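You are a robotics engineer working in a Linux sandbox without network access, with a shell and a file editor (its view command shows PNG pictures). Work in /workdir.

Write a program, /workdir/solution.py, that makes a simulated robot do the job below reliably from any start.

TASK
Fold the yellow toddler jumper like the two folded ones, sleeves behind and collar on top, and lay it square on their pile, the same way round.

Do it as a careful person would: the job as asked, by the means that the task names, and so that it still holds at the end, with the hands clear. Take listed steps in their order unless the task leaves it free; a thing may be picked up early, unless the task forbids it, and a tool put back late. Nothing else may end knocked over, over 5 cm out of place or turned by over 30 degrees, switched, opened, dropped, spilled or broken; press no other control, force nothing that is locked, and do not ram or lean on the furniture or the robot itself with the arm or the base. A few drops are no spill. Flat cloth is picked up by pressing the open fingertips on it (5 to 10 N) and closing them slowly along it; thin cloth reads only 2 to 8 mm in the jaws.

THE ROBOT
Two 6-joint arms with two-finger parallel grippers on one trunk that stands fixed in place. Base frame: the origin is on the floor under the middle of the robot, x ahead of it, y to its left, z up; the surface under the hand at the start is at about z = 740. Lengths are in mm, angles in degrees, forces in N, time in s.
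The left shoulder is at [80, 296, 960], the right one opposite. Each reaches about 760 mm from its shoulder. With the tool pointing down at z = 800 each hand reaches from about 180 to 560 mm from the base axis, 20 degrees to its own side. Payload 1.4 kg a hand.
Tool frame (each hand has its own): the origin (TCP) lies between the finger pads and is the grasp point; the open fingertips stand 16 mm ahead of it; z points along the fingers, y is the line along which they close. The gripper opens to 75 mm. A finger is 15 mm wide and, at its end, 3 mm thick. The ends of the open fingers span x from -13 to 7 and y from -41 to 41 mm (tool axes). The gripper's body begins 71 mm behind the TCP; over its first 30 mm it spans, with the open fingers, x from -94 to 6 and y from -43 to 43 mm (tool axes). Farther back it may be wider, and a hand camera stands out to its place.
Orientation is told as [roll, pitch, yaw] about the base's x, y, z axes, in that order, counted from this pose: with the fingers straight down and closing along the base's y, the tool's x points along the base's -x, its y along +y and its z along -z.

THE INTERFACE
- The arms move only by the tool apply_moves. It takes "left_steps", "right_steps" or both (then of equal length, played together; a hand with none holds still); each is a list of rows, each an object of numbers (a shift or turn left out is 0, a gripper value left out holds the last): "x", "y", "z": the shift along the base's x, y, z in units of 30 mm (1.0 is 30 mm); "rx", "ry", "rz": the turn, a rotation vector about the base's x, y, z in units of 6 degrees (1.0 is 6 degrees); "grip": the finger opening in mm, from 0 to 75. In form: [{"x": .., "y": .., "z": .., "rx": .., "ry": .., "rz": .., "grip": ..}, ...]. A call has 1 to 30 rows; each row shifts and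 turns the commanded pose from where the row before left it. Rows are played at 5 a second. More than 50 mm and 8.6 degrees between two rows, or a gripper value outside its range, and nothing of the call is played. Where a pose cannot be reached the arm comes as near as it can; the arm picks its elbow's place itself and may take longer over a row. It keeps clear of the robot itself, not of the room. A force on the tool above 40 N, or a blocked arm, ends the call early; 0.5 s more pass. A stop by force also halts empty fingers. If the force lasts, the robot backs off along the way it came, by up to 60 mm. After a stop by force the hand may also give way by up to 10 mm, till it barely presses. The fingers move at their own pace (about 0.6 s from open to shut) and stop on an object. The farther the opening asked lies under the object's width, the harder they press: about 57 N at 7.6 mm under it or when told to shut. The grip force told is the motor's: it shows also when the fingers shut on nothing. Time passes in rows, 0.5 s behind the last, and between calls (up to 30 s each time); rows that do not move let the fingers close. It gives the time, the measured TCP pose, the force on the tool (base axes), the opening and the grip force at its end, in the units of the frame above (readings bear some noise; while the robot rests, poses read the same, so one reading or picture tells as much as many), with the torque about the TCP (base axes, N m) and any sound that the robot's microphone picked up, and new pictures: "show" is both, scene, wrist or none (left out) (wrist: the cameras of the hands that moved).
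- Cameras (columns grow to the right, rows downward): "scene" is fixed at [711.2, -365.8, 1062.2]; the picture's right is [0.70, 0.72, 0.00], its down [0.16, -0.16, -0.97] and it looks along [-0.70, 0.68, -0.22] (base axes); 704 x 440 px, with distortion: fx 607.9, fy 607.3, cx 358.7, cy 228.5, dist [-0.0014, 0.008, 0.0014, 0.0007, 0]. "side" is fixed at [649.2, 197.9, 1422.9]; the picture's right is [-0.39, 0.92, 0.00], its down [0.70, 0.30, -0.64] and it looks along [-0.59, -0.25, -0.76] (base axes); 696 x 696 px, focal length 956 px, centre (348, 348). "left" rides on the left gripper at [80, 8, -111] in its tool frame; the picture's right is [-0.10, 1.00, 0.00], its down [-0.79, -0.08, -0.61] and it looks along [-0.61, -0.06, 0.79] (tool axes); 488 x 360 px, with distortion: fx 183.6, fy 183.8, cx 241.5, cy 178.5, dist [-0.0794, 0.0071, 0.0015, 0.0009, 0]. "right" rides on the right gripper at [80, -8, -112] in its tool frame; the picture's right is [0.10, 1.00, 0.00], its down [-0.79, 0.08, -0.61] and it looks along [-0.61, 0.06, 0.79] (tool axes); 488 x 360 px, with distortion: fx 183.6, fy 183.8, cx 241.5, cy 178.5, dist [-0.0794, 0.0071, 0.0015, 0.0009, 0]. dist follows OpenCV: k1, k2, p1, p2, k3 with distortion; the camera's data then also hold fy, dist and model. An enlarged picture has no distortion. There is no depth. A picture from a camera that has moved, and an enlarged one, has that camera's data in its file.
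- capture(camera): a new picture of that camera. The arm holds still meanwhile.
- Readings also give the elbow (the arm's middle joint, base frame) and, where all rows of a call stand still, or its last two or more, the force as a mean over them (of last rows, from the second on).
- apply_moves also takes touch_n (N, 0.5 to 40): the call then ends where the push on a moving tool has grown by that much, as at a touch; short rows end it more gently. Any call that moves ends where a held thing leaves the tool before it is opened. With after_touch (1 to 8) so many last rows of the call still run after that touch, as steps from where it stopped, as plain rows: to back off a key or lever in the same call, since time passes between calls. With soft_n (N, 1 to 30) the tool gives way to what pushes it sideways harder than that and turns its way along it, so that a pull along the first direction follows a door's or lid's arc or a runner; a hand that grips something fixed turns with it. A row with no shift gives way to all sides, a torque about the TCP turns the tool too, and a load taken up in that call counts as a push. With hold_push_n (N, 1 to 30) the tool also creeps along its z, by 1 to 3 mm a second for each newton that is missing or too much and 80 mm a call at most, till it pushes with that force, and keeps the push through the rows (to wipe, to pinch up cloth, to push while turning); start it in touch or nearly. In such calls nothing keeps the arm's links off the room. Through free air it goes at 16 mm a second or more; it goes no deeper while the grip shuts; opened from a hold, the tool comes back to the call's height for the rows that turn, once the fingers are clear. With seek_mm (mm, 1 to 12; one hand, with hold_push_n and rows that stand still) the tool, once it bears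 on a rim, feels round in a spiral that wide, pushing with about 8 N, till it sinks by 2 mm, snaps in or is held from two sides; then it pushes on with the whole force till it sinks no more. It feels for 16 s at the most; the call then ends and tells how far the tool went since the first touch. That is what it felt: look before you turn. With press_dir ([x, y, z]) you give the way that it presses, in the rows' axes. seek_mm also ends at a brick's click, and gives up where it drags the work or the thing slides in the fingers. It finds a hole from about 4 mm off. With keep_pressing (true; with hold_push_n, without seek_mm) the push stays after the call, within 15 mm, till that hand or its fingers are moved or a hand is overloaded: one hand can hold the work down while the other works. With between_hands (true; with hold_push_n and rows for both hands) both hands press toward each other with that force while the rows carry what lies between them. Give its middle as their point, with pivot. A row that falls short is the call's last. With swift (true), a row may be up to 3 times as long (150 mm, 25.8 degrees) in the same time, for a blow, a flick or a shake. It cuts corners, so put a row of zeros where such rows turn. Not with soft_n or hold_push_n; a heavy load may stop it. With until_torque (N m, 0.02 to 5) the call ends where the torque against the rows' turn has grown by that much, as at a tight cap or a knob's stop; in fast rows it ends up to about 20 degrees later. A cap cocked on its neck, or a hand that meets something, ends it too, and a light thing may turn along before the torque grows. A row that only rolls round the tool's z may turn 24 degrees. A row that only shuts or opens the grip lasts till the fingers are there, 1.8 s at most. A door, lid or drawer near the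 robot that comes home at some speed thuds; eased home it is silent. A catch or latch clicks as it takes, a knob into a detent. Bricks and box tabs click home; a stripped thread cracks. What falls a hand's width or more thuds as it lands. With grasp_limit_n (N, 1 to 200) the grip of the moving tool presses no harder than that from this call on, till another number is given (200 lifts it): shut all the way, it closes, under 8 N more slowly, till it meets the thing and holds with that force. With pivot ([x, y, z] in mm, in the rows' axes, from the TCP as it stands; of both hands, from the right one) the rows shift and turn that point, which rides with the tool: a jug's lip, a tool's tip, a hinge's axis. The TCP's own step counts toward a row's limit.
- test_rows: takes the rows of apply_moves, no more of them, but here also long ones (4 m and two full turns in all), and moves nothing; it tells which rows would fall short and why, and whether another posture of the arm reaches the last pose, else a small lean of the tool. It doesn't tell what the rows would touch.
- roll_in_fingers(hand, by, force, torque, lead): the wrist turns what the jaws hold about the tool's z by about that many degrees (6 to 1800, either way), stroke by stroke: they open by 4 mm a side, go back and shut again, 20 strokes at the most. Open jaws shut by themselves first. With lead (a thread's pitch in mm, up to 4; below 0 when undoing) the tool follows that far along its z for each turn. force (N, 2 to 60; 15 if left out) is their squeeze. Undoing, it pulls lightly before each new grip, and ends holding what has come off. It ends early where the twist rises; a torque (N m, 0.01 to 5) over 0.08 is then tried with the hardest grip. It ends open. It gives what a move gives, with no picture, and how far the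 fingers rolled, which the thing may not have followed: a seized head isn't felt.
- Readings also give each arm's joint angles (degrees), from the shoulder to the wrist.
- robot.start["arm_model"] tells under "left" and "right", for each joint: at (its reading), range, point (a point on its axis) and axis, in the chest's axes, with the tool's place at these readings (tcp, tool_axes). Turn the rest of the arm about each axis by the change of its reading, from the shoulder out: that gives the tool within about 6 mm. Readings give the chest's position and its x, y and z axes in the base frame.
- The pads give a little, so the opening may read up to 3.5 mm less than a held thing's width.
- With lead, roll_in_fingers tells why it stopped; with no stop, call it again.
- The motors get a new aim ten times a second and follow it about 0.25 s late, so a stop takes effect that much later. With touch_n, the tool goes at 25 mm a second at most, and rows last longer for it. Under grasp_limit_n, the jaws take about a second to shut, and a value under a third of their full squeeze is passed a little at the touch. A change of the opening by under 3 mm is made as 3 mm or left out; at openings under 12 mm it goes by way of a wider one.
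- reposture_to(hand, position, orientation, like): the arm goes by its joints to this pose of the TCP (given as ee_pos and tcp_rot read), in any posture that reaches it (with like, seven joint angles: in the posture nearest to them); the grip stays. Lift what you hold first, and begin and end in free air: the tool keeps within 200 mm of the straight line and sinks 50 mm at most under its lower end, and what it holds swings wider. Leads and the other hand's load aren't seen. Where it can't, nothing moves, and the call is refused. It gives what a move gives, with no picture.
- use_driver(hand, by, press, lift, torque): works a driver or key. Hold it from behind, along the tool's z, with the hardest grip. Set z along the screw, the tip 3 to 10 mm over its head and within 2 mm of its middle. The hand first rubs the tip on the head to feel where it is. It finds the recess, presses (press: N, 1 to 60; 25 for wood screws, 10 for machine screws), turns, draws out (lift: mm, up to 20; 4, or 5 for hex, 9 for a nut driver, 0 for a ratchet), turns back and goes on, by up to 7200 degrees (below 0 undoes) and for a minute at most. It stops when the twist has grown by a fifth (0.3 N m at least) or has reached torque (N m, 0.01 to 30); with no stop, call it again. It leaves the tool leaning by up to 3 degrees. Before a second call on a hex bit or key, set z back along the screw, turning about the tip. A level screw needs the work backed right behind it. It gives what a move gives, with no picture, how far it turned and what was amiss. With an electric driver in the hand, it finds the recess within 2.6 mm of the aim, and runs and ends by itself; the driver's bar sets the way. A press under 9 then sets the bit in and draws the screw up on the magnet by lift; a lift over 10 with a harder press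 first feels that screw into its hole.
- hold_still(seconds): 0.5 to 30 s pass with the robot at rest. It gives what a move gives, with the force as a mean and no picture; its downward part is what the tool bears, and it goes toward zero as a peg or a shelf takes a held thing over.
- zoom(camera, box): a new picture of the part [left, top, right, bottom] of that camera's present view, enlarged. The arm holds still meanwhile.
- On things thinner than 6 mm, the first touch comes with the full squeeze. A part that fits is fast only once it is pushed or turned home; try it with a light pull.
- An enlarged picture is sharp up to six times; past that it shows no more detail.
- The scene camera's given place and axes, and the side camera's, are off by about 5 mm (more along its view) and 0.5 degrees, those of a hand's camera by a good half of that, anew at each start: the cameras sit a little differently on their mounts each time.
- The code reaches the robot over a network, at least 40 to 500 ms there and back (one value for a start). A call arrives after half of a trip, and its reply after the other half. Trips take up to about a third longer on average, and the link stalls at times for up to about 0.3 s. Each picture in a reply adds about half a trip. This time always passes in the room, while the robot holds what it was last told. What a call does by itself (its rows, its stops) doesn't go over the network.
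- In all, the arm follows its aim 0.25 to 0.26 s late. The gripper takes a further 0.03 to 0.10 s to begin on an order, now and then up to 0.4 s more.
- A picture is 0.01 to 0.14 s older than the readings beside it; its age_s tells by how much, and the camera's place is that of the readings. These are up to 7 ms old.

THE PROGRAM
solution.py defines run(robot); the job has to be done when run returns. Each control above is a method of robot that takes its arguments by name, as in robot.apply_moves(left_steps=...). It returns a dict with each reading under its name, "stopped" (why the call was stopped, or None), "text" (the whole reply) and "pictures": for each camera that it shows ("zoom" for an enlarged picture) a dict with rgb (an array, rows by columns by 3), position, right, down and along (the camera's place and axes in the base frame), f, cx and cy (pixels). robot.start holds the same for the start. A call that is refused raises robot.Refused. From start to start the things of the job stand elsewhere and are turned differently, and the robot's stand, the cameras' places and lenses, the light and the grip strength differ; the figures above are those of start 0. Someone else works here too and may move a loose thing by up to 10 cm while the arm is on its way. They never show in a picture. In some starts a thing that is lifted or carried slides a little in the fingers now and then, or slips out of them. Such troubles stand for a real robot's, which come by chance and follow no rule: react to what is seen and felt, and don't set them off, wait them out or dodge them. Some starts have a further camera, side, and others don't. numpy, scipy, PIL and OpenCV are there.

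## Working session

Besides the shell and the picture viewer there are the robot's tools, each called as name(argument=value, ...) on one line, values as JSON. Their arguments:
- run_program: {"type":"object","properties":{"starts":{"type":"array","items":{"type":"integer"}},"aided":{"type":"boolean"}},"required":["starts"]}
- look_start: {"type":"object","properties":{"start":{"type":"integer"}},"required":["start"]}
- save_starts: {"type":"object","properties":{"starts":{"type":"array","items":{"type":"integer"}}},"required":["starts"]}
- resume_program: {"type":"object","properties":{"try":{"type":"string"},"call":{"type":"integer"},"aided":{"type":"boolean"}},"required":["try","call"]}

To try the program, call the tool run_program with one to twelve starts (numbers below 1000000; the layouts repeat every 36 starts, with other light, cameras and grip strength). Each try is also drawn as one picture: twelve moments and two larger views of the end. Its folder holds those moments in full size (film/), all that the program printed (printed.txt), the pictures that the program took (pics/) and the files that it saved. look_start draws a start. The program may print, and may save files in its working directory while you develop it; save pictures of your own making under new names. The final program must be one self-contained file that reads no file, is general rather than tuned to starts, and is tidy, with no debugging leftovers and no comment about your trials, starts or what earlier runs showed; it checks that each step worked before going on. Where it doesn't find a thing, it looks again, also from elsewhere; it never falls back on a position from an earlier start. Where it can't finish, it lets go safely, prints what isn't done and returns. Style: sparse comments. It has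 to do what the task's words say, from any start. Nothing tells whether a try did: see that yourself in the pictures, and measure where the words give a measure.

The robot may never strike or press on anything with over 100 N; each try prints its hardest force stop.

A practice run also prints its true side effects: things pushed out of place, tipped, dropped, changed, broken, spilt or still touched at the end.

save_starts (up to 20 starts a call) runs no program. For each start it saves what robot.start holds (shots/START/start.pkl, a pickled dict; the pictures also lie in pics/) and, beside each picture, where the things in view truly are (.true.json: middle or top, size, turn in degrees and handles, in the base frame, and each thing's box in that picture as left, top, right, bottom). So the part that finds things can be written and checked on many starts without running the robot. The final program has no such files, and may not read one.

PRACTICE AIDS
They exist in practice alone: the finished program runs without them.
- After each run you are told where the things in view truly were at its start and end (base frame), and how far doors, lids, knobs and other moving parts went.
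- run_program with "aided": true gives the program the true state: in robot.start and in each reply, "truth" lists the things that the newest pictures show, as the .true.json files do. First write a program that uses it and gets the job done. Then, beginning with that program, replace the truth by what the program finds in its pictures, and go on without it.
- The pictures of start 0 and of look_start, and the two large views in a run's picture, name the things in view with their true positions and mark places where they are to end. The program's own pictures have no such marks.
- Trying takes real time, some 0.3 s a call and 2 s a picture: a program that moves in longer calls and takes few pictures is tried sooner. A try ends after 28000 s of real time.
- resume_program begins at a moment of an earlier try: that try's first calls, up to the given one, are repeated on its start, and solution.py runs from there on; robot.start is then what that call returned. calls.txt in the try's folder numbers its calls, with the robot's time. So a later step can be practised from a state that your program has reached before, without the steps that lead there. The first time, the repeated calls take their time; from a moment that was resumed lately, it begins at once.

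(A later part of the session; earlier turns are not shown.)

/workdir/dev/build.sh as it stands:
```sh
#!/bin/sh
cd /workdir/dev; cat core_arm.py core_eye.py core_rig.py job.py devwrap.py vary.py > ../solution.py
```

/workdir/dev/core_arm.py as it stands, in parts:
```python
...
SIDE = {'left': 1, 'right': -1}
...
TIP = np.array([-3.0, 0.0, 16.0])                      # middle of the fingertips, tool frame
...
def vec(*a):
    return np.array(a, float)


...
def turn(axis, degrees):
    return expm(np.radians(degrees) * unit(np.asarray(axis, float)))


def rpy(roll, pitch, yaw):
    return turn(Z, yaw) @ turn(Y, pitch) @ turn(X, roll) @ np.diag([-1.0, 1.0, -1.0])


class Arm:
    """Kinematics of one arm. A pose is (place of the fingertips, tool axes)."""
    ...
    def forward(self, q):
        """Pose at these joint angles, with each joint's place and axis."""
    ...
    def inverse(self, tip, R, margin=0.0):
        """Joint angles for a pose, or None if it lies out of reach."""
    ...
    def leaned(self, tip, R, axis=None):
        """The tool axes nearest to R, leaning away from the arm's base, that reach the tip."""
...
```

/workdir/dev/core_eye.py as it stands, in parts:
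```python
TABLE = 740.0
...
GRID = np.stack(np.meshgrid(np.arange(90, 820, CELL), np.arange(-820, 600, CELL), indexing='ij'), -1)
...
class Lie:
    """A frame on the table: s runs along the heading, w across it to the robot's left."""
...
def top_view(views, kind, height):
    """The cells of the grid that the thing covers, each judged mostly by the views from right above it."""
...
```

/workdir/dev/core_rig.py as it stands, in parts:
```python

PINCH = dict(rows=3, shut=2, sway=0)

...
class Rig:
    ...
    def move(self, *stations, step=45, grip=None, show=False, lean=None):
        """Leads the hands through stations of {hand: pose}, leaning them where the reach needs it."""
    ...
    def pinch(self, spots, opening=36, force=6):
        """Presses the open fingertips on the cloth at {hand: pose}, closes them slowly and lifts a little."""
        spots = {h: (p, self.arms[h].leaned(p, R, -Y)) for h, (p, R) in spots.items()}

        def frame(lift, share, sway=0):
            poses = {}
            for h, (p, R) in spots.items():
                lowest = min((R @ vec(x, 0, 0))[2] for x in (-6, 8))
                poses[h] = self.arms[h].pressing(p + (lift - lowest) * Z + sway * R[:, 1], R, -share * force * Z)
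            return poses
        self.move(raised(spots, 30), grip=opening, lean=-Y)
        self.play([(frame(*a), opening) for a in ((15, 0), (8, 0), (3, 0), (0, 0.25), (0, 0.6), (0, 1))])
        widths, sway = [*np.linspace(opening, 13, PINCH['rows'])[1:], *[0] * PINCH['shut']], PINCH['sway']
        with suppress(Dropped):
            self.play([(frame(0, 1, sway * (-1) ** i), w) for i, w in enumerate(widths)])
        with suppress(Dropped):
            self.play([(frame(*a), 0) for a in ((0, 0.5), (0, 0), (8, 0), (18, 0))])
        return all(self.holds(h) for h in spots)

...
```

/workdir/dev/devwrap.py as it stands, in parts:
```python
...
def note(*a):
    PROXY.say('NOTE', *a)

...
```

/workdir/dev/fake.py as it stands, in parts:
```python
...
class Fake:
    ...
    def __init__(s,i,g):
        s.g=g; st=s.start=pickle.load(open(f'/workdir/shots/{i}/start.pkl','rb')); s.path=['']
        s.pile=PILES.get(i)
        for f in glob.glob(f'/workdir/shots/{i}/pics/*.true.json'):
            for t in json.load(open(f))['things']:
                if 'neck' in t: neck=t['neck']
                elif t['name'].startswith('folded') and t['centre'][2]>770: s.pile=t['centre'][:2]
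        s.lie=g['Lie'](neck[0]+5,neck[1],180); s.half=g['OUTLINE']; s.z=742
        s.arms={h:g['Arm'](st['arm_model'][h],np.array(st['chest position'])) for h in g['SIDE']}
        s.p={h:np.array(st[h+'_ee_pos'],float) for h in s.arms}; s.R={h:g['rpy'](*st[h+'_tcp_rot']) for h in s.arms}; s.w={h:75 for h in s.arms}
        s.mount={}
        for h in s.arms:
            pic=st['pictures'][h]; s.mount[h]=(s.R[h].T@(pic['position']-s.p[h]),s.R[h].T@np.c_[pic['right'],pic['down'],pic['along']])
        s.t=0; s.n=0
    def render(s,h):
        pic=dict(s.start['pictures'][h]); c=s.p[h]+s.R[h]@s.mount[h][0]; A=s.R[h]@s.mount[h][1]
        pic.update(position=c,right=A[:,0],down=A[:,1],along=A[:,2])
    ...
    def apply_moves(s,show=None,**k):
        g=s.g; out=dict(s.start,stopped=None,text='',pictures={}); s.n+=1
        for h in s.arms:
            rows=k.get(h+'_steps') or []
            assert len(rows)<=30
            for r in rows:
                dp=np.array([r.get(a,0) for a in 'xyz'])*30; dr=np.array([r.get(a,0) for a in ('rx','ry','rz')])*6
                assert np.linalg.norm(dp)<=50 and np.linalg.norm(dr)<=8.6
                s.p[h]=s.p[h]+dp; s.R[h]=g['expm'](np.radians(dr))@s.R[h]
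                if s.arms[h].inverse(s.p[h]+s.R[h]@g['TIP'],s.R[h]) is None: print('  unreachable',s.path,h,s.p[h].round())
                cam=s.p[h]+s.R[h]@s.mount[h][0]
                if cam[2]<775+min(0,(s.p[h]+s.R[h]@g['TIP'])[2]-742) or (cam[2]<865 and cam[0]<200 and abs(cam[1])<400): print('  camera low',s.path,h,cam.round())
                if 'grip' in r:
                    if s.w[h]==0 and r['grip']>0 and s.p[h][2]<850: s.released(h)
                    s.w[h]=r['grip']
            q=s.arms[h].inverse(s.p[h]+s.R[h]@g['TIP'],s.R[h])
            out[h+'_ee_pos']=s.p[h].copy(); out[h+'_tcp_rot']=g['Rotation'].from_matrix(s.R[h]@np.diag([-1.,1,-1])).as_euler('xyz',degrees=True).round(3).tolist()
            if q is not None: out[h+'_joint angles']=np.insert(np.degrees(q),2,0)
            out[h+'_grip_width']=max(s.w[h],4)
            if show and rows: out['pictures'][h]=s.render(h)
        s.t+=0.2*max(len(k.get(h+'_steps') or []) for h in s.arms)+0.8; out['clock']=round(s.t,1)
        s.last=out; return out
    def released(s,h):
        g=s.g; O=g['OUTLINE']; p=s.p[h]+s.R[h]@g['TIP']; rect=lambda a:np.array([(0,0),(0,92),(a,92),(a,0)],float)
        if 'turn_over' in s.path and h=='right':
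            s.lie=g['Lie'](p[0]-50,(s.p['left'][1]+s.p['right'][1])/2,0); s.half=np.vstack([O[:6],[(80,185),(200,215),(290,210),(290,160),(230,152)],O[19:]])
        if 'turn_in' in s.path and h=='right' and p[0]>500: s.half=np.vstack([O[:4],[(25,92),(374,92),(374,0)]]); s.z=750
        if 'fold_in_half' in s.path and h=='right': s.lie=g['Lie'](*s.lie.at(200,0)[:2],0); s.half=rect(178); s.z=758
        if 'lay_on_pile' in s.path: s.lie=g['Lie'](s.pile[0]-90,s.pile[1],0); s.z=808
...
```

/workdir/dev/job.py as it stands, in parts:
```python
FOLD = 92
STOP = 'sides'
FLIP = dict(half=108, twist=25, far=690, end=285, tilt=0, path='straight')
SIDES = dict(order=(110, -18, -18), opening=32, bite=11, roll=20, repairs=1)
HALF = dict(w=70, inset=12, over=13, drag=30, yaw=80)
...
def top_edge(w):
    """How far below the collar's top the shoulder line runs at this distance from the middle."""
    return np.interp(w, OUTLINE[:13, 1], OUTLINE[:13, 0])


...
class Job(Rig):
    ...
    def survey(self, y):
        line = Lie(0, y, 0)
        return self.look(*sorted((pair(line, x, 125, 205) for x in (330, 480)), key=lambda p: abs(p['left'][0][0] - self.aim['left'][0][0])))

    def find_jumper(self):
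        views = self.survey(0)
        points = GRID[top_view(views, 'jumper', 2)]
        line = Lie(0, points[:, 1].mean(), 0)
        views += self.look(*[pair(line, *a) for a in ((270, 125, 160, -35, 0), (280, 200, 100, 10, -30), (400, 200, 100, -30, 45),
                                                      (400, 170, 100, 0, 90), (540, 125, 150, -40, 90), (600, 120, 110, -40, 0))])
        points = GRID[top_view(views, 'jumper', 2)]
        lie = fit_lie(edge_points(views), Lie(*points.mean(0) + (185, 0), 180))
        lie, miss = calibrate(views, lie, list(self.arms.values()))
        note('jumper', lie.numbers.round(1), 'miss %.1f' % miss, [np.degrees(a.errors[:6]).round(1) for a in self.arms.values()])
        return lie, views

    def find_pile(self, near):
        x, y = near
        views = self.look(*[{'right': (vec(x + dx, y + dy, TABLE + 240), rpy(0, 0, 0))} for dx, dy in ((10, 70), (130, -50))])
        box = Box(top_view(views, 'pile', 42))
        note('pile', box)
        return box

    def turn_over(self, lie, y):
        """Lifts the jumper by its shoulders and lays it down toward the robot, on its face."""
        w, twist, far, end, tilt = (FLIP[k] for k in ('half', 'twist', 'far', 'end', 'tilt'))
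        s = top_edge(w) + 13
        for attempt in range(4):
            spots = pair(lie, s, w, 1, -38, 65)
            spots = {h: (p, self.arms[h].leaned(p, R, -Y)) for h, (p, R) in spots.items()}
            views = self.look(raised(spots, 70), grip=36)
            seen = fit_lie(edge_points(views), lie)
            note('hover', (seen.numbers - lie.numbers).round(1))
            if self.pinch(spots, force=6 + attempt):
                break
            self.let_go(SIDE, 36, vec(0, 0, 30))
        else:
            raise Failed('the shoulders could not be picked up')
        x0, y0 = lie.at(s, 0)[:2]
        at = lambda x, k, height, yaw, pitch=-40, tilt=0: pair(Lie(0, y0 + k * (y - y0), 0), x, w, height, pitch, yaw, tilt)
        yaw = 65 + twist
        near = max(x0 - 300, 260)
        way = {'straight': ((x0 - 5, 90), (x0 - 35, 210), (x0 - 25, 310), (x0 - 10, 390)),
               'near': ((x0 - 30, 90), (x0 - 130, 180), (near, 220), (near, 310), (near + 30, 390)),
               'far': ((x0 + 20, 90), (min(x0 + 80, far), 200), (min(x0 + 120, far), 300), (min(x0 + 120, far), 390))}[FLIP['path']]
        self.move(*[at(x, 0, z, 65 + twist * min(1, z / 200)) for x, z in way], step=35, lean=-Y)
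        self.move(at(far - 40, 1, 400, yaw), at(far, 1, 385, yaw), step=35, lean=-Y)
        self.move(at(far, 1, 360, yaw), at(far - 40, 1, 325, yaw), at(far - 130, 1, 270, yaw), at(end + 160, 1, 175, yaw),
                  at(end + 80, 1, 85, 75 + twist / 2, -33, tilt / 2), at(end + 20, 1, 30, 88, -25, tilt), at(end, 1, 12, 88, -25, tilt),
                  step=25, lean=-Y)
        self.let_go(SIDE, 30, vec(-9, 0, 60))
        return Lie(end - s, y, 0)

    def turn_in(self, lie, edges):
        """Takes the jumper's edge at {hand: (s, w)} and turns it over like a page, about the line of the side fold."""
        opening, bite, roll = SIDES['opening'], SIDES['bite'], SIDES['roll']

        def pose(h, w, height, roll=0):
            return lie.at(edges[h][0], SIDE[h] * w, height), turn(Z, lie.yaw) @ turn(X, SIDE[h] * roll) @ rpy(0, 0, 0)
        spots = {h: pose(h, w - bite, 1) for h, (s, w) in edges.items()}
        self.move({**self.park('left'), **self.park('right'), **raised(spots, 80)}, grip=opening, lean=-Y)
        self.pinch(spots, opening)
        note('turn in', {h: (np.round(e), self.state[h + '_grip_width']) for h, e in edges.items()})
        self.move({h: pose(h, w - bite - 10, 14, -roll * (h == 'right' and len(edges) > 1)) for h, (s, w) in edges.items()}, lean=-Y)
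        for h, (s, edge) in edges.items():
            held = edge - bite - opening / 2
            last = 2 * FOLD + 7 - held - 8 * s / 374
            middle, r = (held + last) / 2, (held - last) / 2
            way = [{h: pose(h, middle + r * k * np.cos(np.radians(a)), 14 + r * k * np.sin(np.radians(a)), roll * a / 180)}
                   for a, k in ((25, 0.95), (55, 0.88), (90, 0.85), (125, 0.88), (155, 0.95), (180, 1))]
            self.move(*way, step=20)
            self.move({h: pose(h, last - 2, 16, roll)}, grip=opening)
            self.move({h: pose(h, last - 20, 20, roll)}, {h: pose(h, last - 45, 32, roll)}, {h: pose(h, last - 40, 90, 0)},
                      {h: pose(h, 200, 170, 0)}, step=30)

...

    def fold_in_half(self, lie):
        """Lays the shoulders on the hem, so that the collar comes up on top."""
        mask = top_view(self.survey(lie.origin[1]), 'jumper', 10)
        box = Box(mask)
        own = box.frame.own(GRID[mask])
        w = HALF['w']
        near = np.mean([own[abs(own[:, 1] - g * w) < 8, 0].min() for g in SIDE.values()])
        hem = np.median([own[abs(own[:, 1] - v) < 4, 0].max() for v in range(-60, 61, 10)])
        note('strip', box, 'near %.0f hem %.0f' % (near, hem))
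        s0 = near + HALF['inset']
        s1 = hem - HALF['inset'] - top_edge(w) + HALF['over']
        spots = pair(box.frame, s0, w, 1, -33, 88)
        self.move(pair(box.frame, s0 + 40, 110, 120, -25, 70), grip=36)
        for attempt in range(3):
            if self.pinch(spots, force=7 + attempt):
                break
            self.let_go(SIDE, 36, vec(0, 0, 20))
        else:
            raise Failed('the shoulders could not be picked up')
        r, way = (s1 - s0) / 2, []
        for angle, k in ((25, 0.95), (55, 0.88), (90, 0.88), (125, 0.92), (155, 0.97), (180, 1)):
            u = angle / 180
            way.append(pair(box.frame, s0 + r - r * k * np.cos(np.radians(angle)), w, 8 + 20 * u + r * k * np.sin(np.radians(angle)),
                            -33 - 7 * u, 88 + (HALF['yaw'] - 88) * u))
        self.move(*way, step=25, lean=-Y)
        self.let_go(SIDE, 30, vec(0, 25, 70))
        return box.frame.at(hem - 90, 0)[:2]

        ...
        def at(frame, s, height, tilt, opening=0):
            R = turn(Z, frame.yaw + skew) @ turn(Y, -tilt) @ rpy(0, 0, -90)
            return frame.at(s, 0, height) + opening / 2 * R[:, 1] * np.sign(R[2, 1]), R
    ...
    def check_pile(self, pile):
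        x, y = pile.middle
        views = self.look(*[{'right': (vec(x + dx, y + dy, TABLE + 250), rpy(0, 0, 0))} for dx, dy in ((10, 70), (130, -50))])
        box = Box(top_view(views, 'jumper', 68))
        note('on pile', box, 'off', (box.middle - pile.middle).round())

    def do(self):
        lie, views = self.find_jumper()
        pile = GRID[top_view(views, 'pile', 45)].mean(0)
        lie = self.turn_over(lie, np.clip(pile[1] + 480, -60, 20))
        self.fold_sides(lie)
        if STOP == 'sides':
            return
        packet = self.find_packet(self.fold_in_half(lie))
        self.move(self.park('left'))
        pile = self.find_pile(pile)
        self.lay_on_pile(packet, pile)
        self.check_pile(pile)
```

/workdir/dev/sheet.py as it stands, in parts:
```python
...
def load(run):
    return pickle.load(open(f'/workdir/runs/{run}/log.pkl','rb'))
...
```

View /workdir/v/a.png

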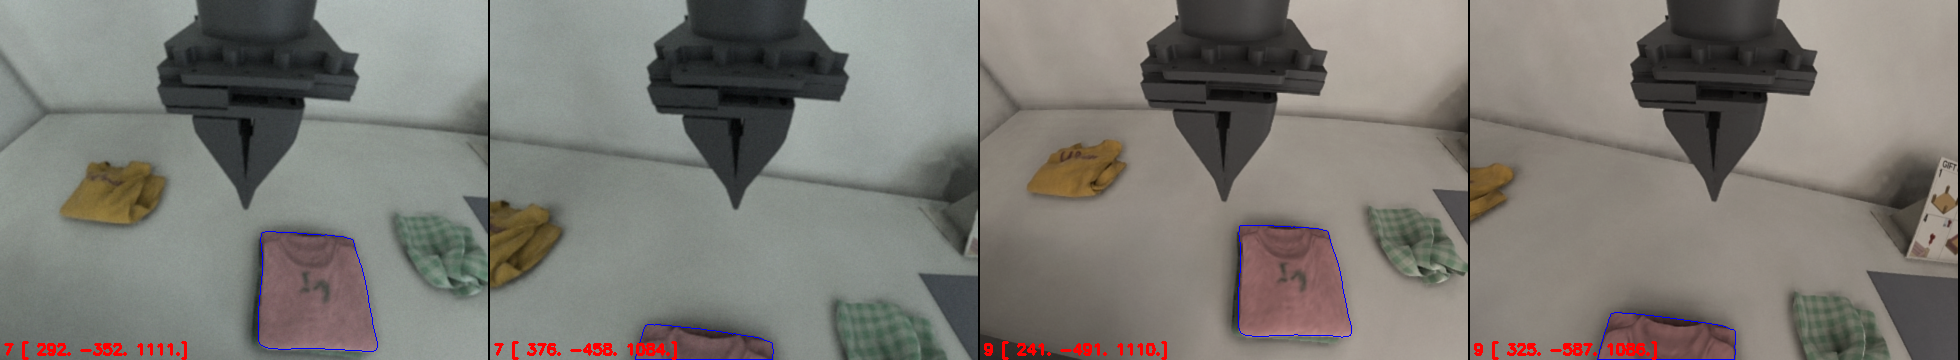

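```bash
cd /workdir/dev
python3 - <<'E'
s=open('core_rig.py').read()
s=s.replace("PINCH = dict(rows=3, shut=2, sway=0)","PINCH = dict(rows=6, shut=4, sway=1.0)")
s=s.replace("for a in ((0, 0.5), (0, 0), (8, 0), (18, 0))])","for a in ((0, 0.5), (0, 0), (8, 0), (18, 0))], show=True)")
open('core_rig.py','w').write(s)
s=open('job.py').read()
s=s.replace("line = Lie(0, points[:, 1].mean(), 0)","line = Lie(0, np.clip(points[:, 1].mean(), -50, 50), 0)").replace("(270, 125, 160, -35, 0)","(290, 125, 160, -35, 0)")
s=s.replace("FLIP = dict(half=108, twist=25, far=690, end=285, tilt=0, path='straight')","FLIP = dict(half=108, twist=0, far=710, end=285, tilt=0, inset=13)")
s=s.replace("SIDES = dict(order=(110, -18, -18), opening=32, bite=11, roll=20, repairs=1)","SIDES = dict(near=145, back=20, opening=32, bite=11, roll=15, extra=0, repairs=0)")
s=s.replace("s = top_edge(w) + 13","s = top_edge(w) + FLIP['inset']")
old=s[s.index("        near = max(x0 - 300"):s.index("        return Lie(end - s, y, 0)")]
new='''        self.move(*[at(min(x0 + dx, far), 0, z, 65 + twist * min(1, z / 200)) for dx, z in ((25, 80), (90, 190), (130, 300), (130, 390))],
                  step=35, lean=-Y, show=True)
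        self.move(at(far - 20, 1, 395, yaw), at(far, 1, 385, yaw), step=35, lean=-Y)
        self.move(at(far, 1, 360, yaw), at(far - 40, 1, 325, yaw), at(far - 130, 1, 270, yaw), at(end + 160, 1, 175, yaw),
                  at(end + 80, 1, 85, 75 + twist / 2, -33, tilt / 2), step=25, lean=-Y, show=True)
        self.move(at(end + 20, 1, 30, 88, -25, tilt), at(end, 1, 12, 88, -25, tilt), step=25, lean=-Y, show=True)
        self.move(at(end - 1, 1, 13, 88, -25, tilt), grip=30, lean=-Y)
        self.move(at(end - 15, 1, 13, 88, -25, tilt), at(end - 32, 1, 22, 88, -25, tilt / 2), at(end - 25, 1, 80, 88, -25, 0), step=15, lean=-Y, show=True)
'''
s=s.replace(old,new)
old=s[s.index("    def turn_in"):s.index("    def fold_in_half")]
new='''    def turn_in(self, lie, g, edges):
        """Takes the edge of side g at {hand: (s, w)} and turns it over like a page, about the line of the side fold."""
        opening, bite = SIDES['opening'], SIDES['bite']

        def poses(ws, heights, share=0):
            return {h: (lie.at(edges[h][0], g * w, z), turn(Z, lie.yaw) @ turn(X, g * share * SIDES['roll']) @ rpy(0, 0, 0))
                    for h, w, z in zip(edges, *np.broadcast_arrays(ws, heights))}
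        s, edge = np.array(list(edges.values())).T
        held = edge - bite - opening / 2
        last = 2 * FOLD + 4 - held - SIDES['extra'] * (s > 250)
        middle, r = (held + last) / 2, (held - last) / 2
        aside = np.array([180 * g * SIDE[h] for h in edges])
        self.move(poses(aside, 130), poses(edge - bite, 80), grip=opening, lean=-Y)
        self.pinch(poses(edge - bite, 1), opening)
        note('turn in', {h: (np.round(e), self.state[h + '_grip_width']) for h, e in edges.items()})
        self.move(*[poses(middle + r * k * np.cos(np.radians(a)), 16 + r * k * np.sin(np.radians(a)), a / 180)
                    for a, k in ((25, 0.95), (55, 0.88), (90, 0.85), (125, 0.88), (155, 0.95), (180, 1))], step=15, lean=-Y)
        self.move(poses(last - 2, 17, 1), grip=opening, lean=-Y)
        self.move(poses(last - 20, 20, 1), poses(last - 45, 32, 1), poses(last - 40, 90), poses(aside, 150), step=30, lean=-Y)

    def fold_sides(self, lie):
        for hand, other in (('left', 'right'), ('right', 'left')):
            g = SIDE[hand]
            own = lie.own(GRID[top_view(self.survey(lie.origin[1]), 'jumper', 6)]) * (1, g)
            hem = np.percentile(own[abs(own[:, 1] - 90) < 20, 0], 99.5)
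            edge = lambda s: (s, own[abs(own[:, 0] - s) < 7, 1].max())
            self.turn_in(lie, g, {hand: edge(hem - SIDES['back']), other: edge(SIDES['near'])})

'''
s=s.replace(old,new)
s=s.replace("np.clip(pile[1] + 480, -60, 20)","0").replace("STOP = 'sides'","STOP = None")
s=s.replace("[{'right': (vec(x + dx, y + dy, TABLE + 240), rpy(0, 0, 0))} for dx, dy in ((10, 70), (130, -50))]","[{'right': (vec(x + dx, y + dy, TABLE + z), rpy(0, 0, yaw))} for dx, dy, z, yaw in ((-20, 20, 230, 0), (-50, 50, 150, -30))]")
s=s.replace("[{'right': (vec(x + dx, y + dy, TABLE + 250), rpy(0, 0, 0))} for dx, dy in ((10, 70), (130, -50))]","[{'right': (vec(x + dx, y + dy, TABLE + z), rpy(0, 0, yaw))} for dx, dy, z, yaw in ((-50, 50, 170, -30), (-20, 20, 250, 0))]")
open('job.py','w').write(s)

s=open('fake.py').read()
s=s.replace('''        for h in s.arms:
            rows=k.get(h+'_steps') or []
            assert len(rows)<=30
            for r in rows:
''','''        n=max(len(k.get(h+'_steps') or []) for h in s.arms); track={}
        for h in s.arms:
            rows=k.get(h+'_steps') or []
            assert len(rows)<=30
            track[h]=[] if rows else [s.shape(h)]*n
            for r in rows:
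''').replace("                if 'grip' in r:\n","                track[h].append(s.shape(h))\n                if 'grip' in r:\n")
s=s.replace("        s.t+=0.2*","""        gap=min(np.min(np.linalg.norm(a[:,None,:3]-b[None,:,:3],axis=2)-a[:,None,3]-b[None,:,3]) for a,b in zip(track['left'],track['right']))
        if gap<25: print('  hands close %.0f'%gap,s.path,s.p['left'].round(),s.p['right'].round())
        s.t+=0.2*""")
s=s.replace("    def released(s,h):","""    def shape(s,h):
        g=s.g; p,R=s.p[h],s.R[h]
        own=[(0,0,0,12),(-15,0,-35,25)]+[(x,y,-86,17) for x in (-78,-45,-10) for y in (-28,0,28)]+[(0,0,-125,35),(0,0,-165,38),(80,0,-111,24),(40,0,-125,12)]
        out=[np.r_[p+R@np.array(o[:3]),o[3]] for o in own]
        q=s.arms[h].inverse(p+R@g['TIP'],R)
        if q is not None:
            pts=s.arms[h].forward(q)[2]; w=p+R@g['TIP']+R@s.arms[h].wrist
            for a,b in ((pts[1],pts[2]),(pts[2],pts[3]),(pts[3],w)): out+=[np.r_[a+(b-a)*t,38] for t in np.linspace(0,1,7)]
        return np.array(out)
    def released(s,h):""")
s=s.replace("if 'turn_in' in s.path and h=='right' and p[0]>500","if 'turn_in' in s.path and h=='right' and p[0]>520")
open('fake.py','w').write(s)
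E
cat > vary.py <<'E'

def vary(start):
    if start is None: return
    k = start % 12
    FLIP.update(half=(100, 112)[k % 2], tilt=(0, -20)[k // 2 % 2])
    SIDES.update(extra=(0, 12, 24)[k % 3], near=(125, 150)[k // 6])
    note('variant', FLIP, SIDES)
E
./build.sh; python3 fake.py 0 3 6 7 9 2>&1 | cut -c1-220
```

```text
start 0
  hands close -24 ['fold_sides', 'turn_in'] [575. 124. 834.] [363. 189. 830.]
  hands close -24 ['fold_sides', 'turn_in', 'pinch'] [575. 124. 785.] [364. 189. 782.]
  hands close -21 ['fold_sides', 'turn_in', 'pinch'] [558. 129. 731.] [349. 172. 724.]
  hands close -3 ['fold_sides', 'turn_in', 'pinch'] [558. 130. 731.] [349. 173. 724.]
  hands close -23 ['fold_sides', 'turn_in', 'pinch'] [576. 124. 776.] [364. 189. 774.]
  hands close -32 ['fold_sides', 'turn_in'] [573.  77. 768.] [372.  10. 771.]
  hands close 9 ['fold_sides', 'turn_in'] [573.  75. 769.] [372.   8. 772.]
  hands close -4 ['fold_sides', 'turn_in'] [575. 181. 904.] [ 372. -180.  905.]
  hands close -22 ['fold_sides', 'turn_in'] [ 364. -189.  830.] [ 575. -123.  834.]
  hands close -24 ['fold_sides', 'turn_in', 'pinch'] [ 364. -189.  782.] [ 575. -123.  785.]
  hands close -22 ['fold_sides', 'turn_in', 'pinch'] [ 349. -171.  725.] [ 558. -129.  731.]
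  hands close -3 ['fold_sides', 'turn_in', 'pinch'] [ 349. -170.  725.] [ 558. -128.  731.]
  hands close -23 ['fold_sides', 'turn_in', 'pinch'] [ 365. -189.  775.] [ 575. -123.  775.]
  hands close -32 ['fold_sides', 'turn_in'] [372. -10. 771.] [573. -77. 768.]
  hands close 8 ['fold_sides', 'turn_in'] [372.  -8. 772.] [572. -75. 769.]
  hands close -5 ['fold_sides', 'turn_in'] [372. 181. 905.] [ 575. -180.  903.]
  time 163 calls 68
start 3
  hands close -22 ['fold_sides', 'turn_in'] [576. 123. 833.] [359. 189. 830.]
  hands close -22 ['fold_sides', 'turn_in', 'pinch'] [577. 123. 784.] [360. 189. 782.]
  hands close -19 ['fold_sides', 'turn_in', 'pinch'] [559. 129. 730.] [345. 171. 725.]
  hands close -1 ['fold_sides', 'turn_in', 'pinch'] [559. 130. 730.] [345. 172. 725.]
  hands close -21 ['fold_sides', 'turn_in', 'pinch'] [577. 123. 775.] [360. 189. 774.]
  hands close -33 ['fold_sides', 'turn_in'] [574.  77. 767.] [368.  10. 771.]
  hands close 9 ['fold_sides', 'turn_in'] [574.  75. 768.] [368.   8. 772.]
  hands close -1 ['fold_sides', 'turn_in'] [576. 180. 903.] [ 368. -180.  905.]
  hands close -24 ['fold_sides', 'turn_in'] [ 359. -187.  830.] [ 577. -124.  833.]
  hands close -24 ['fold_sides', 'turn_in', 'pinch'] [ 360. -187.  782.] [ 577. -124.  785.]
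  hands close -20 ['fold_sides', 'turn_in', 'pinch'] [ 345. -170.  725.] [ 559. -130.  730.]
  hands close -1 ['fold_sides', 'turn_in', 'pinch'] [ 345. -169.  725.] [ 559. -129.  730.]
  hands close -21 ['fold_sides', 'turn_in', 'pinch'] [ 360. -187.  774.] [ 577. -124.  775.]
  hands close -32 ['fold_sides', 'turn_in'] [367. -12. 770.] [574. -78. 767.]
  hands close 8 ['fold_sides', 'turn_in'] [367. -10. 771.] [574. -76. 768.]
  hands close -1 ['fold_sides', 'turn_in'] [368. 180. 905.] [ 576. -181.  903.]
  time 165 calls 68
start 6
  hands close -22 ['fold_sides', 'turn_in'] [575. 123. 833.] [388. 195. 828.]
  hands close -16 ['fold_sides', 'turn_in', 'pinch'] [576. 123. 784.] [388. 195. 780.]
  hands close -18 ['fold_sides', 'turn_in', 'pinch'] [559. 129. 730.] [371. 176. 720.]
  hands close 4 ['fold_sides', 'turn_in', 'pinch'] [559. 130. 730.] [371. 177. 720.]
  hands close -19 ['fold_sides', 'turn_in', 'pinch'] [576. 123. 775.] [388. 195. 774.]
  hands close -34 ['fold_sides', 'turn_in'] [573.  77. 767.] [397.   4. 771.]
  hands close 3 ['fold_sides', 'turn_in'] [573.  75. 768.] [397.   2. 772.]
  hands close -11 ['fold_sides', 'turn_in'] [575. 180. 903.] [ 397. -180.  905.]
  hands close -19 ['fold_sides', 'turn_in'] [ 387. -195.  828.] [ 576. -124.  833.]
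  hands close -15 ['fold_sides', 'turn_in', 'pinch'] [ 388. -195.  780.] [ 577. -124.  785.]
  hands close -13 ['fold_sides', 'turn_in', 'pinch'] [ 371. -176.  719.] [ 559. -130.  730.]
  hands close 9 ['fold_sides', 'turn_in', 'pinch'] [ 371. -175.  719.] [ 559. -129.  730.]
  hands close -14 ['fold_sides', 'turn_in', 'pinch'] [ 388. -195.  773.] [ 577. -124.  775.]
  hands close -34 ['fold_sides', 'turn_in'] [397.  -4. 770.] [574. -78. 767.]
  hands close 4 ['fold_sides', 'turn_in'] [397.  -2. 771.] [574. -76. 768.]
  hands close -10 ['fold_sides', 'turn_in'] [397. 180. 905.] [ 576. -181.  903.]
  time 166 calls 68
start 7
  hands close -19 ['fold_sides', 'turn_in'] [576. 124. 833.] [383. 193. 829.]
  hands close -17 ['fold_sides', 'turn_in', 'pinch'] [577. 124. 785.] [383. 193. 780.]
  hands close -13 ['fold_sides', 'turn_in', 'pinch'] [559. 130. 731.] [366. 174. 721.]
  hands close 8 ['fold_sides', 'turn_in', 'pinch'] [559. 131. 731.] [366. 175. 720.]
  hands close -14 ['fold_sides', 'turn_in', 'pinch'] [577. 124. 775.] [383. 193. 774.]
  hands close -35 ['fold_sides', 'turn_in'] [574.  66. 767.] [392.   6. 771.]
  hands close -3 ['fold_sides', 'turn_in'] [574.  64. 768.] [392.   4. 771.]
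  hands close -20 ['fold_sides', 'turn_in'] [576. 181. 903.] [ 393. -180.  905.]
  hands close -18 ['fold_sides', 'turn_in'] [ 383. -195.  829.] [ 576. -123.  833.]
  hands close -17 ['fold_sides', 'turn_in', 'pinch'] [ 383. -195.  780.] [ 577. -123.  785.]
  hands close -12 ['fold_sides', 'turn_in', 'pinch'] [ 367. -176.  720.] [ 559. -129.  730.]
  hands close 7 ['fold_sides', 'turn_in', 'pinch'] [ 366. -175.  720.] [ 559. -128.  730.]
  hands close -14 ['fold_sides', 'turn_in', 'pinch'] [ 384. -195.  774.] [ 577. -123.  775.]
  hands close -35 ['fold_sides', 'turn_in'] [393.  -4. 771.] [574. -65. 767.]
  hands close -3 ['fold_sides', 'turn_in'] [393.  -2. 772.] [574. -63. 768.]
  hands close -20 ['fold_sides', 'turn_in'] [393. 181. 905.] [ 576. -180.  903.]
  time 164 calls 68
start 9
  hands close -20 ['fold_sides', 'turn_in'] [575. 123. 834.] [383. 195. 829.]
  hands close -20 ['fold_sides', 'turn_in', 'pinch'] [575. 123. 785.] [383. 195. 780.]
  hands close -16 ['fold_sides', 'turn_in', 'pinch'] [558. 129. 731.] [366. 176. 720.]
  hands close 3 ['fold_sides', 'turn_in', 'pinch'] [558. 130. 731.] [366. 177. 720.]
  hands close -17 ['fold_sides', 'turn_in', 'pinch'] [575. 123. 775.] [383. 195. 774.]
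  hands close -34 ['fold_sides', 'turn_in'] [573.  77. 768.] [393.   4. 771.]
  hands close 5 ['fold_sides', 'turn_in'] [572.  75. 769.] [393.   2. 772.]
  hands close -11 ['fold_sides', 'turn_in'] [575. 180. 904.] [ 393. -180.  905.]
  hands close -22 ['fold_sides', 'turn_in'] [ 383. -195.  829.] [ 577. -121.  834.]
  hands close -20 ['fold_sides', 'turn_in', 'pinch'] [ 383. -195.  781.] [ 577. -121.  785.]
  hands close -14 ['fold_sides', 'turn_in', 'pinch'] [ 366. -177.  721.] [ 559. -127.  731.]
  hands close 6 ['fold_sides', 'turn_in', 'pinch'] [ 366. -176.  721.] [ 559. -126.  731.]
  hands close -15 ['fold_sides', 'turn_in', 'pinch'] [ 383. -195.  774.] [ 577. -121.  775.]
  hands close -34 ['fold_sides', 'turn_in'] [392.  -4. 771.] [575. -79. 768.]
  hands close 7 ['fold_sides', 'turn_in'] [392.  -2. 772.] [575. -77. 769.]
  hands close -8 ['fold_sides', 'turn_in'] [392. 180. 905.] [ 576. -180.  903.]
  time 166 calls 68
```

```bash
cd /workdir/dev; cat > clear.py <<'E'
import pickle,itertools
exec(open('core_arm.py').read()+open('core_eye.py').read()+open('core_rig.py').read())
st=pickle.load(open('../shots/8/start.pkl','rb')); A={h:Arm(st['arm_model'][h],vec(0,0,960)) for h in SIDE}
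own=[(0,0,0,12),(-15,0,-35,25)]+[(x,y,-86,17) for x in (-78,-45,-10) for y in (-28,0,28)]+[(0,0,-125,35),(0,0,-165,38),(80,0,-111,24),(40,0,-125,12)]
names=['tip','fing']+['body']*9+['neck','wrist','cam','bar']+['upper']*7+['fore']*7+['l3']*7
def shape(h,tip,R):
    p=tip-R@TIP; out=[np.r_[p+R@np.array(o[:3]),o[3]] for o in own]
    q=A[h].inverse(tip,R); pts=A[h].forward(q)[2]; w=tip+R@A[h].wrist
    for a,b in ((pts[1],pts[2]),(pts[2],pts[3]),(pts[3],w)): out+=[np.r_[a+(b-a)*t,38] for t in np.linspace(0,1,7)]
    return np.array(out)
print(A['left'].links,A['left'].wrist)
for xn,pn,yn,yf,roll in itertools.product((365,390),(-30,-45),(0,20),(0,25),(0,15)):
    res=[]
    for wn,zn,wf,zf,k in ((175,1,125,1,0),(92,70,92,35,.5),(25,16,65,16,1),(-15,32,25,32,1)):
        tn,tf=vec(xn,wn,740+zn),vec(578,wf,740+zf)
        Rn=A['right'].leaned(tn,turn(X,k*roll)@rpy(0,pn,yn),-Y); Rf=A['left'].leaned(tf,rpy(0,0,0)@np.eye(3) if 0 else turn(Z,-yf)@rpy(0,0,0),-turn(Z,-yf)@Y)
        a,b=shape('right',tn,Rn),shape('left',tf,Rf); d=np.linalg.norm(a[:,None,:3]-b[None,:,:3],axis=2)-a[:,None,3]-b[None,:,3]; i,j=np.unravel_index(d.argmin(),d.shape)
        res.append('%4.0f %s/%s n%2.0f f%2.0f c%3.0f'%(d.min(),names[i],names[j],np.degrees(np.arccos(-Rn[2,2])),np.degrees(np.arccos(-Rf[2,2])),a[13,2]-740))
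    print(xn,pn,yn,yf,roll,*res,sep=' |')
E
python3 clear.py
```

```text
[263.97602164 252.22117278  73.94352814] [-4.10031833e+01  5.84143436e-03 -1.82356981e+02]
365 |-30 |0 |0 |0 |  -8 fore/upper n30 f14 c 69 |  33 l3/fore n30 f18 c138 |  45 body/cam n30 f20 c 84 |  44 body/cam n30 f25 c100
365 |-30 |0 |0 |15 |  -8 fore/upper n30 f14 c 69 |  55 l3/fore n31 f18 c138 |  57 body/cam n33 f20 c 82 |  56 body/cam n33 f25 c 98
365 |-30 |0 |25 |0 |  -6 fore/upper n30 f14 c 69 |  36 l3/fore n30 f17 c138 |  74 body/cam n30 f19 c 84 |  74 body/cam n30 f23 c100
365 |-30 |0 |25 |15 |  -6 fore/upper n30 f14 c 69 |  58 l3/fore n31 f17 c138 |  96 body/cam n33 f19 c 82 |  97 body/cam n33 f23 c 98
365 |-30 |20 |0 |0 |  17 fore/upper n30 f14 c 69 |  50 l3/fore n30 f18 c138 |  52 body/cam n30 f20 c 84 |  51 body/cam n30 f25 c100
365 |-30 |20 |0 |15 |  17 fore/upper n30 f14 c 69 |  61 fing/cam n33 f18 c132 |  64 body/cam n38 f20 c 70 |  63 body/cam n38 f25 c 86
365 |-30 |20 |25 |0 |  19 fore/upper n30 f14 c 69 |  52 l3/fore n30 f17 c138 |  81 body/cam n30 f19 c 84 |  80 body/cam n30 f23 c100
365 |-30 |20 |25 |15 |  19 fore/upper n30 f14 c 69 |  65 body/fore n33 f17 c132 | 101 body/cam n38 f19 c 70 | 101 body/cam n38 f23 c 86
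365 |-45 |0 |0 |0 |  17 fore/upper n45 f14 c 32 |  60 l3/upper n45 f18 c101 |  75 body/cam n45 f20 c 47 |  72 body/cam n45 f25 c 63
365 |-45 |0 |0 |15 |  17 fore/upper n45 f14 c 32 |  72 body/fore n45 f18 c101 |  84 body/cam n47 f20 c 46 |  79 fing/cam n47 f25 c 62
365 |-45 |0 |25 |0 |  19 fore/upper n45 f14 c 32 |  61 l3/upper n45 f17 c101 | 101 body/cam n45 f19 c 47 | 100 body/cam n45 f23 c 63
365 |-45 |0 |25 |15 |  19 fore/upper n45 f14 c 32 |  73 body/fore n45 f17 c101 | 119 body/cam n47 f19 c 46 | 119 body/cam n47 f23 c 62
365 |-45 |20 |0 |0 |  60 l3/upper n45 f14 c 32 |  73 fing/cam n45 f18 c101 |  83 body/cam n45 f20 c 47 |  77 fing/cam n45 f25 c 63
365 |-45 |20 |0 |15 |  60 l3/upper n45 f14 c 32 |  74 fing/cam n48 f18 c 94 |  92 fing/cam n52 f20 c 33 |  83 fing/cam n52 f25 c 49
365 |-45 |20 |25 |0 |  62 l3/upper n45 f14 c 32 |  74 body/fore n45 f17 c101 | 112 body/cam n45 f19 c 47 | 111 body/cam n45 f23 c 63
365 |-45 |20 |25 |15 |  62 l3/upper n45 f14 c 32 |  81 body/fore n48 f17 c 94 | 130 body/cam n52 f19 c 33 | 125 fing/cam n52 f23 c 49
390 |-30 |0 |0 |0 | -10 fore/fore n31 f14 c 67 |  25 l3/fore n30 f18 c138 |  23 body/cam n30 f20 c 84 |  24 body/cam n30 f25 c100
390 |-30 |0 |0 |15 | -10 fore/fore n31 f14 c 67 |  37 fing/cam n31 f18 c138 |  38 body/cam n33 f20 c 82 |  40 body/cam n33 f25 c 98
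390 |-30 |0 |25 |0 |  -8 fore/fore n31 f14 c 67 |  28 l3/fore n30 f17 c138 |  55 body/cam n30 f19 c 84 |  57 body/cam n30 f23 c100
390 |-30 |0 |25 |15 |  -8 fore/fore n31 f14 c 67 |  49 l3/fore n31 f17 c138 |  81 body/cam n33 f19 c 82 |  82 body/wrist n33 f23 c 98
390 |-30 |20 |0 |0 |  10 fore/fore n30 f14 c 69 |  36 fing/cam n30 f18 c138 |  32 body/cam n30 f20 c 84 |  32 body/cam n30 f25 c100
390 |-30 |20 |0 |15 |  10 fore/fore n30 f14 c 69 |  37 fing/cam n33 f18 c132 |  44 body/cam n38 f20 c 70 |  45 body/cam n38 f25 c 86
390 |-30 |20 |25 |0 |  12 fore/fore n30 f14 c 69 |  44 l3/fore n30 f17 c138 |  61 body/cam n30 f19 c 84 |  62 body/cam n30 f23 c100
390 |-30 |20 |25 |15 |  12 fore/fore n30 f14 c 69 |  59 body/fore n33 f17 c132 |  85 body/cam n38 f19 c 70 |  86 body/cam n38 f23 c 86
390 |-45 |0 |0 |0 |  15 fore/upper n45 f14 c 32 |  50 fing/cam n45 f18 c101 |  52 body/cam n45 f20 c 47 |  50 body/cam n45 f25 c 63
390 |-45 |0 |0 |15 |  15 fore/upper n45 f14 c 32 |  50 fing/cam n45 f18 c101 |  63 body/cam n47 f20 c 46 |  58 fing/cam n47 f25 c 62
390 |-45 |0 |25 |0 |  17 fore/upper n45 f14 c 32 |  55 l3/fore n45 f17 c101 |  80 body/cam n45 f19 c 47 |  80 body/cam n45 f23 c 63
390 |-45 |0 |25 |15 |  17 fore/upper n45 f14 c 32 |  67 body/fore n45 f17 c101 | 101 body/cam n47 f19 c 46 | 101 body/cam n47 f23 c 62
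390 |-45 |20 |0 |0 |  49 body/cam n45 f14 c 32 |  48 fing/cam n45 f18 c101 |  61 body/cam n45 f20 c 47 |  56 fing/cam n45 f25 c 63
390 |-45 |20 |0 |15 |  49 body/cam n45 f14 c 32 |  49 fing/cam n48 f18 c 94 |  73 fing/cam n52 f20 c 33 |  63 fing/cam n52 f25 c 49
390 |-45 |20 |25 |0 |  61 l3/upper n45 f14 c 32 |  67 body/fore n45 f17 c101 |  91 body/cam n45 f19 c 47 |  91 body/cam n45 f23 c 63
390 |-45 |20 |25 |15 |  61 l3/upper n45 f14 c 32 |  74 body/fore n48 f17 c 94 | 112 body/cam n52 f19 c 33 | 109 fing/cam n52 f23 c 49
```

```bash
cd /workdir/dev; python3 - <<'E'
s=open('job.py').read()
old=s[s.index("        def poses(ws, heights, share=0):"):s.index("        s, edge = np.array(list(edges.values())).T")]
new='''        def pose(h, w, height, share):
            pitch, yaw = (0, -20) if SIDE[h] == g else (-39, 20)
            tip, R = lie.at(edges[h][0], g * w, height), turn(Z, lie.yaw) @ turn(X, g * share * SIDES['roll']) @ rpy(0, pitch, g * yaw)
            return tip, self.arms[h].leaned(tip, R, -R[:, 1])

        def poses(ws, heights, share=0):
            return {h: pose(h, w, z, share) for h, w, z in zip(edges, *np.broadcast_arrays(ws, heights))}
'''
s=s.replace(old,new).replace("roll=15,","roll=10,")
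s=s.replace("self.move(poses(aside, 130), poses(edge - bite, 80), grip=opening, lean=-Y)","self.move(poses(aside, 130), poses(aside.clip(20), 90), poses(edge - bite, 60), grip=opening)")
s=s.replace("poses(last - 40, 90), poses(aside, 150), step=30, lean=-Y)","poses(last - 40, 80), poses(aside, 130), step=30)")
open('job.py','w').write(s)
E
./build.sh; python3 fake.py 0 6 9 2>&1 | cut -c1-220
```

```text
start 0
  hands close 22 ['fold_sides', 'turn_in'] [576. 126. 814.] [364. 184. 810.]
  hands close 22 ['fold_sides', 'turn_in'] [ 364. -184.  810.] [ 575. -126.  814.]
  time 158 calls 68
start 6
  hands close 12 ['fold_sides', 'turn_in'] [576. 126. 813.] [389. 190. 810.]
  hands close 18 ['fold_sides', 'turn_in', 'pinch'] [576. 126. 784.] [389. 190. 781.]
  hands close 17 ['fold_sides', 'turn_in', 'pinch'] [559. 132. 730.] [370. 165. 718.]
  hands close 16 ['fold_sides', 'turn_in', 'pinch'] [576. 126. 775.] [389. 190. 774.]
  hands close 18 ['fold_sides', 'turn_in'] [574.  82. 769.] [388.   2. 765.]
  hands close 11 ['fold_sides', 'turn_in'] [ 389. -190.  809.] [ 577. -126.  814.]
  hands close 17 ['fold_sides', 'turn_in', 'pinch'] [ 389. -190.  781.] [ 578. -126.  785.]
  hands close 15 ['fold_sides', 'turn_in', 'pinch'] [ 370. -165.  718.] [ 560. -132.  731.]
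  hands close 14 ['fold_sides', 'turn_in', 'pinch'] [ 389. -190.  774.] [ 578. -126.  775.]
  hands close 19 ['fold_sides', 'turn_in'] [388.  -2. 765.] [576. -82. 769.]
  time 162 calls 68
start 9
  hands close 13 ['fold_sides', 'turn_in'] [575. 126. 814.] [384. 190. 810.]
  hands close 19 ['fold_sides', 'turn_in', 'pinch'] [576. 126. 785.] [384. 190. 781.]
  hands close 18 ['fold_sides', 'turn_in', 'pinch'] [558. 131. 731.] [365. 165. 719.]
  hands close 17 ['fold_sides', 'turn_in', 'pinch'] [576. 126. 775.] [384. 190. 774.]
  hands close 19 ['fold_sides', 'turn_in'] [574.  82. 769.] [383.   2. 766.]
  hands close 10 ['fold_sides', 'turn_in'] [ 384. -191.  810.] [ 578. -124.  814.]
  hands close 17 ['fold_sides', 'turn_in', 'pinch'] [ 384. -190.  781.] [ 578. -124.  785.]
  hands close 20 ['fold_sides', 'turn_in', 'pinch'] [ 365. -166.  719.] [ 559. -130.  731.]
  hands close 19 ['fold_sides', 'turn_in', 'pinch'] [ 384. -190.  774.] [ 578. -124.  775.]
  hands close 22 ['fold_sides', 'turn_in'] [383.  -2. 766.] [576. -84. 769.]
  time 161 calls 68
```

```bash
cd /workdir/dev; sed -i 's/near=(125, 150)/near=(120, 140)/' vary.py; ./build.sh; python3 fake.py 1 2 3 4 5 7 8 10 11 2>&1 | grep -v 'hands close [12]' | cut -c1-200
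```

```text
start 1
  time 161 calls 68
start 2
  time 159 calls 68
start 3
  time 161 calls 68
start 4
  time 161 calls 68
start 5
  time 159 calls 68
start 7
  time 159 calls 68
start 8
  time 159 calls 68
start 10
  time 161 calls 68
start 11
  time 158 calls 68
```

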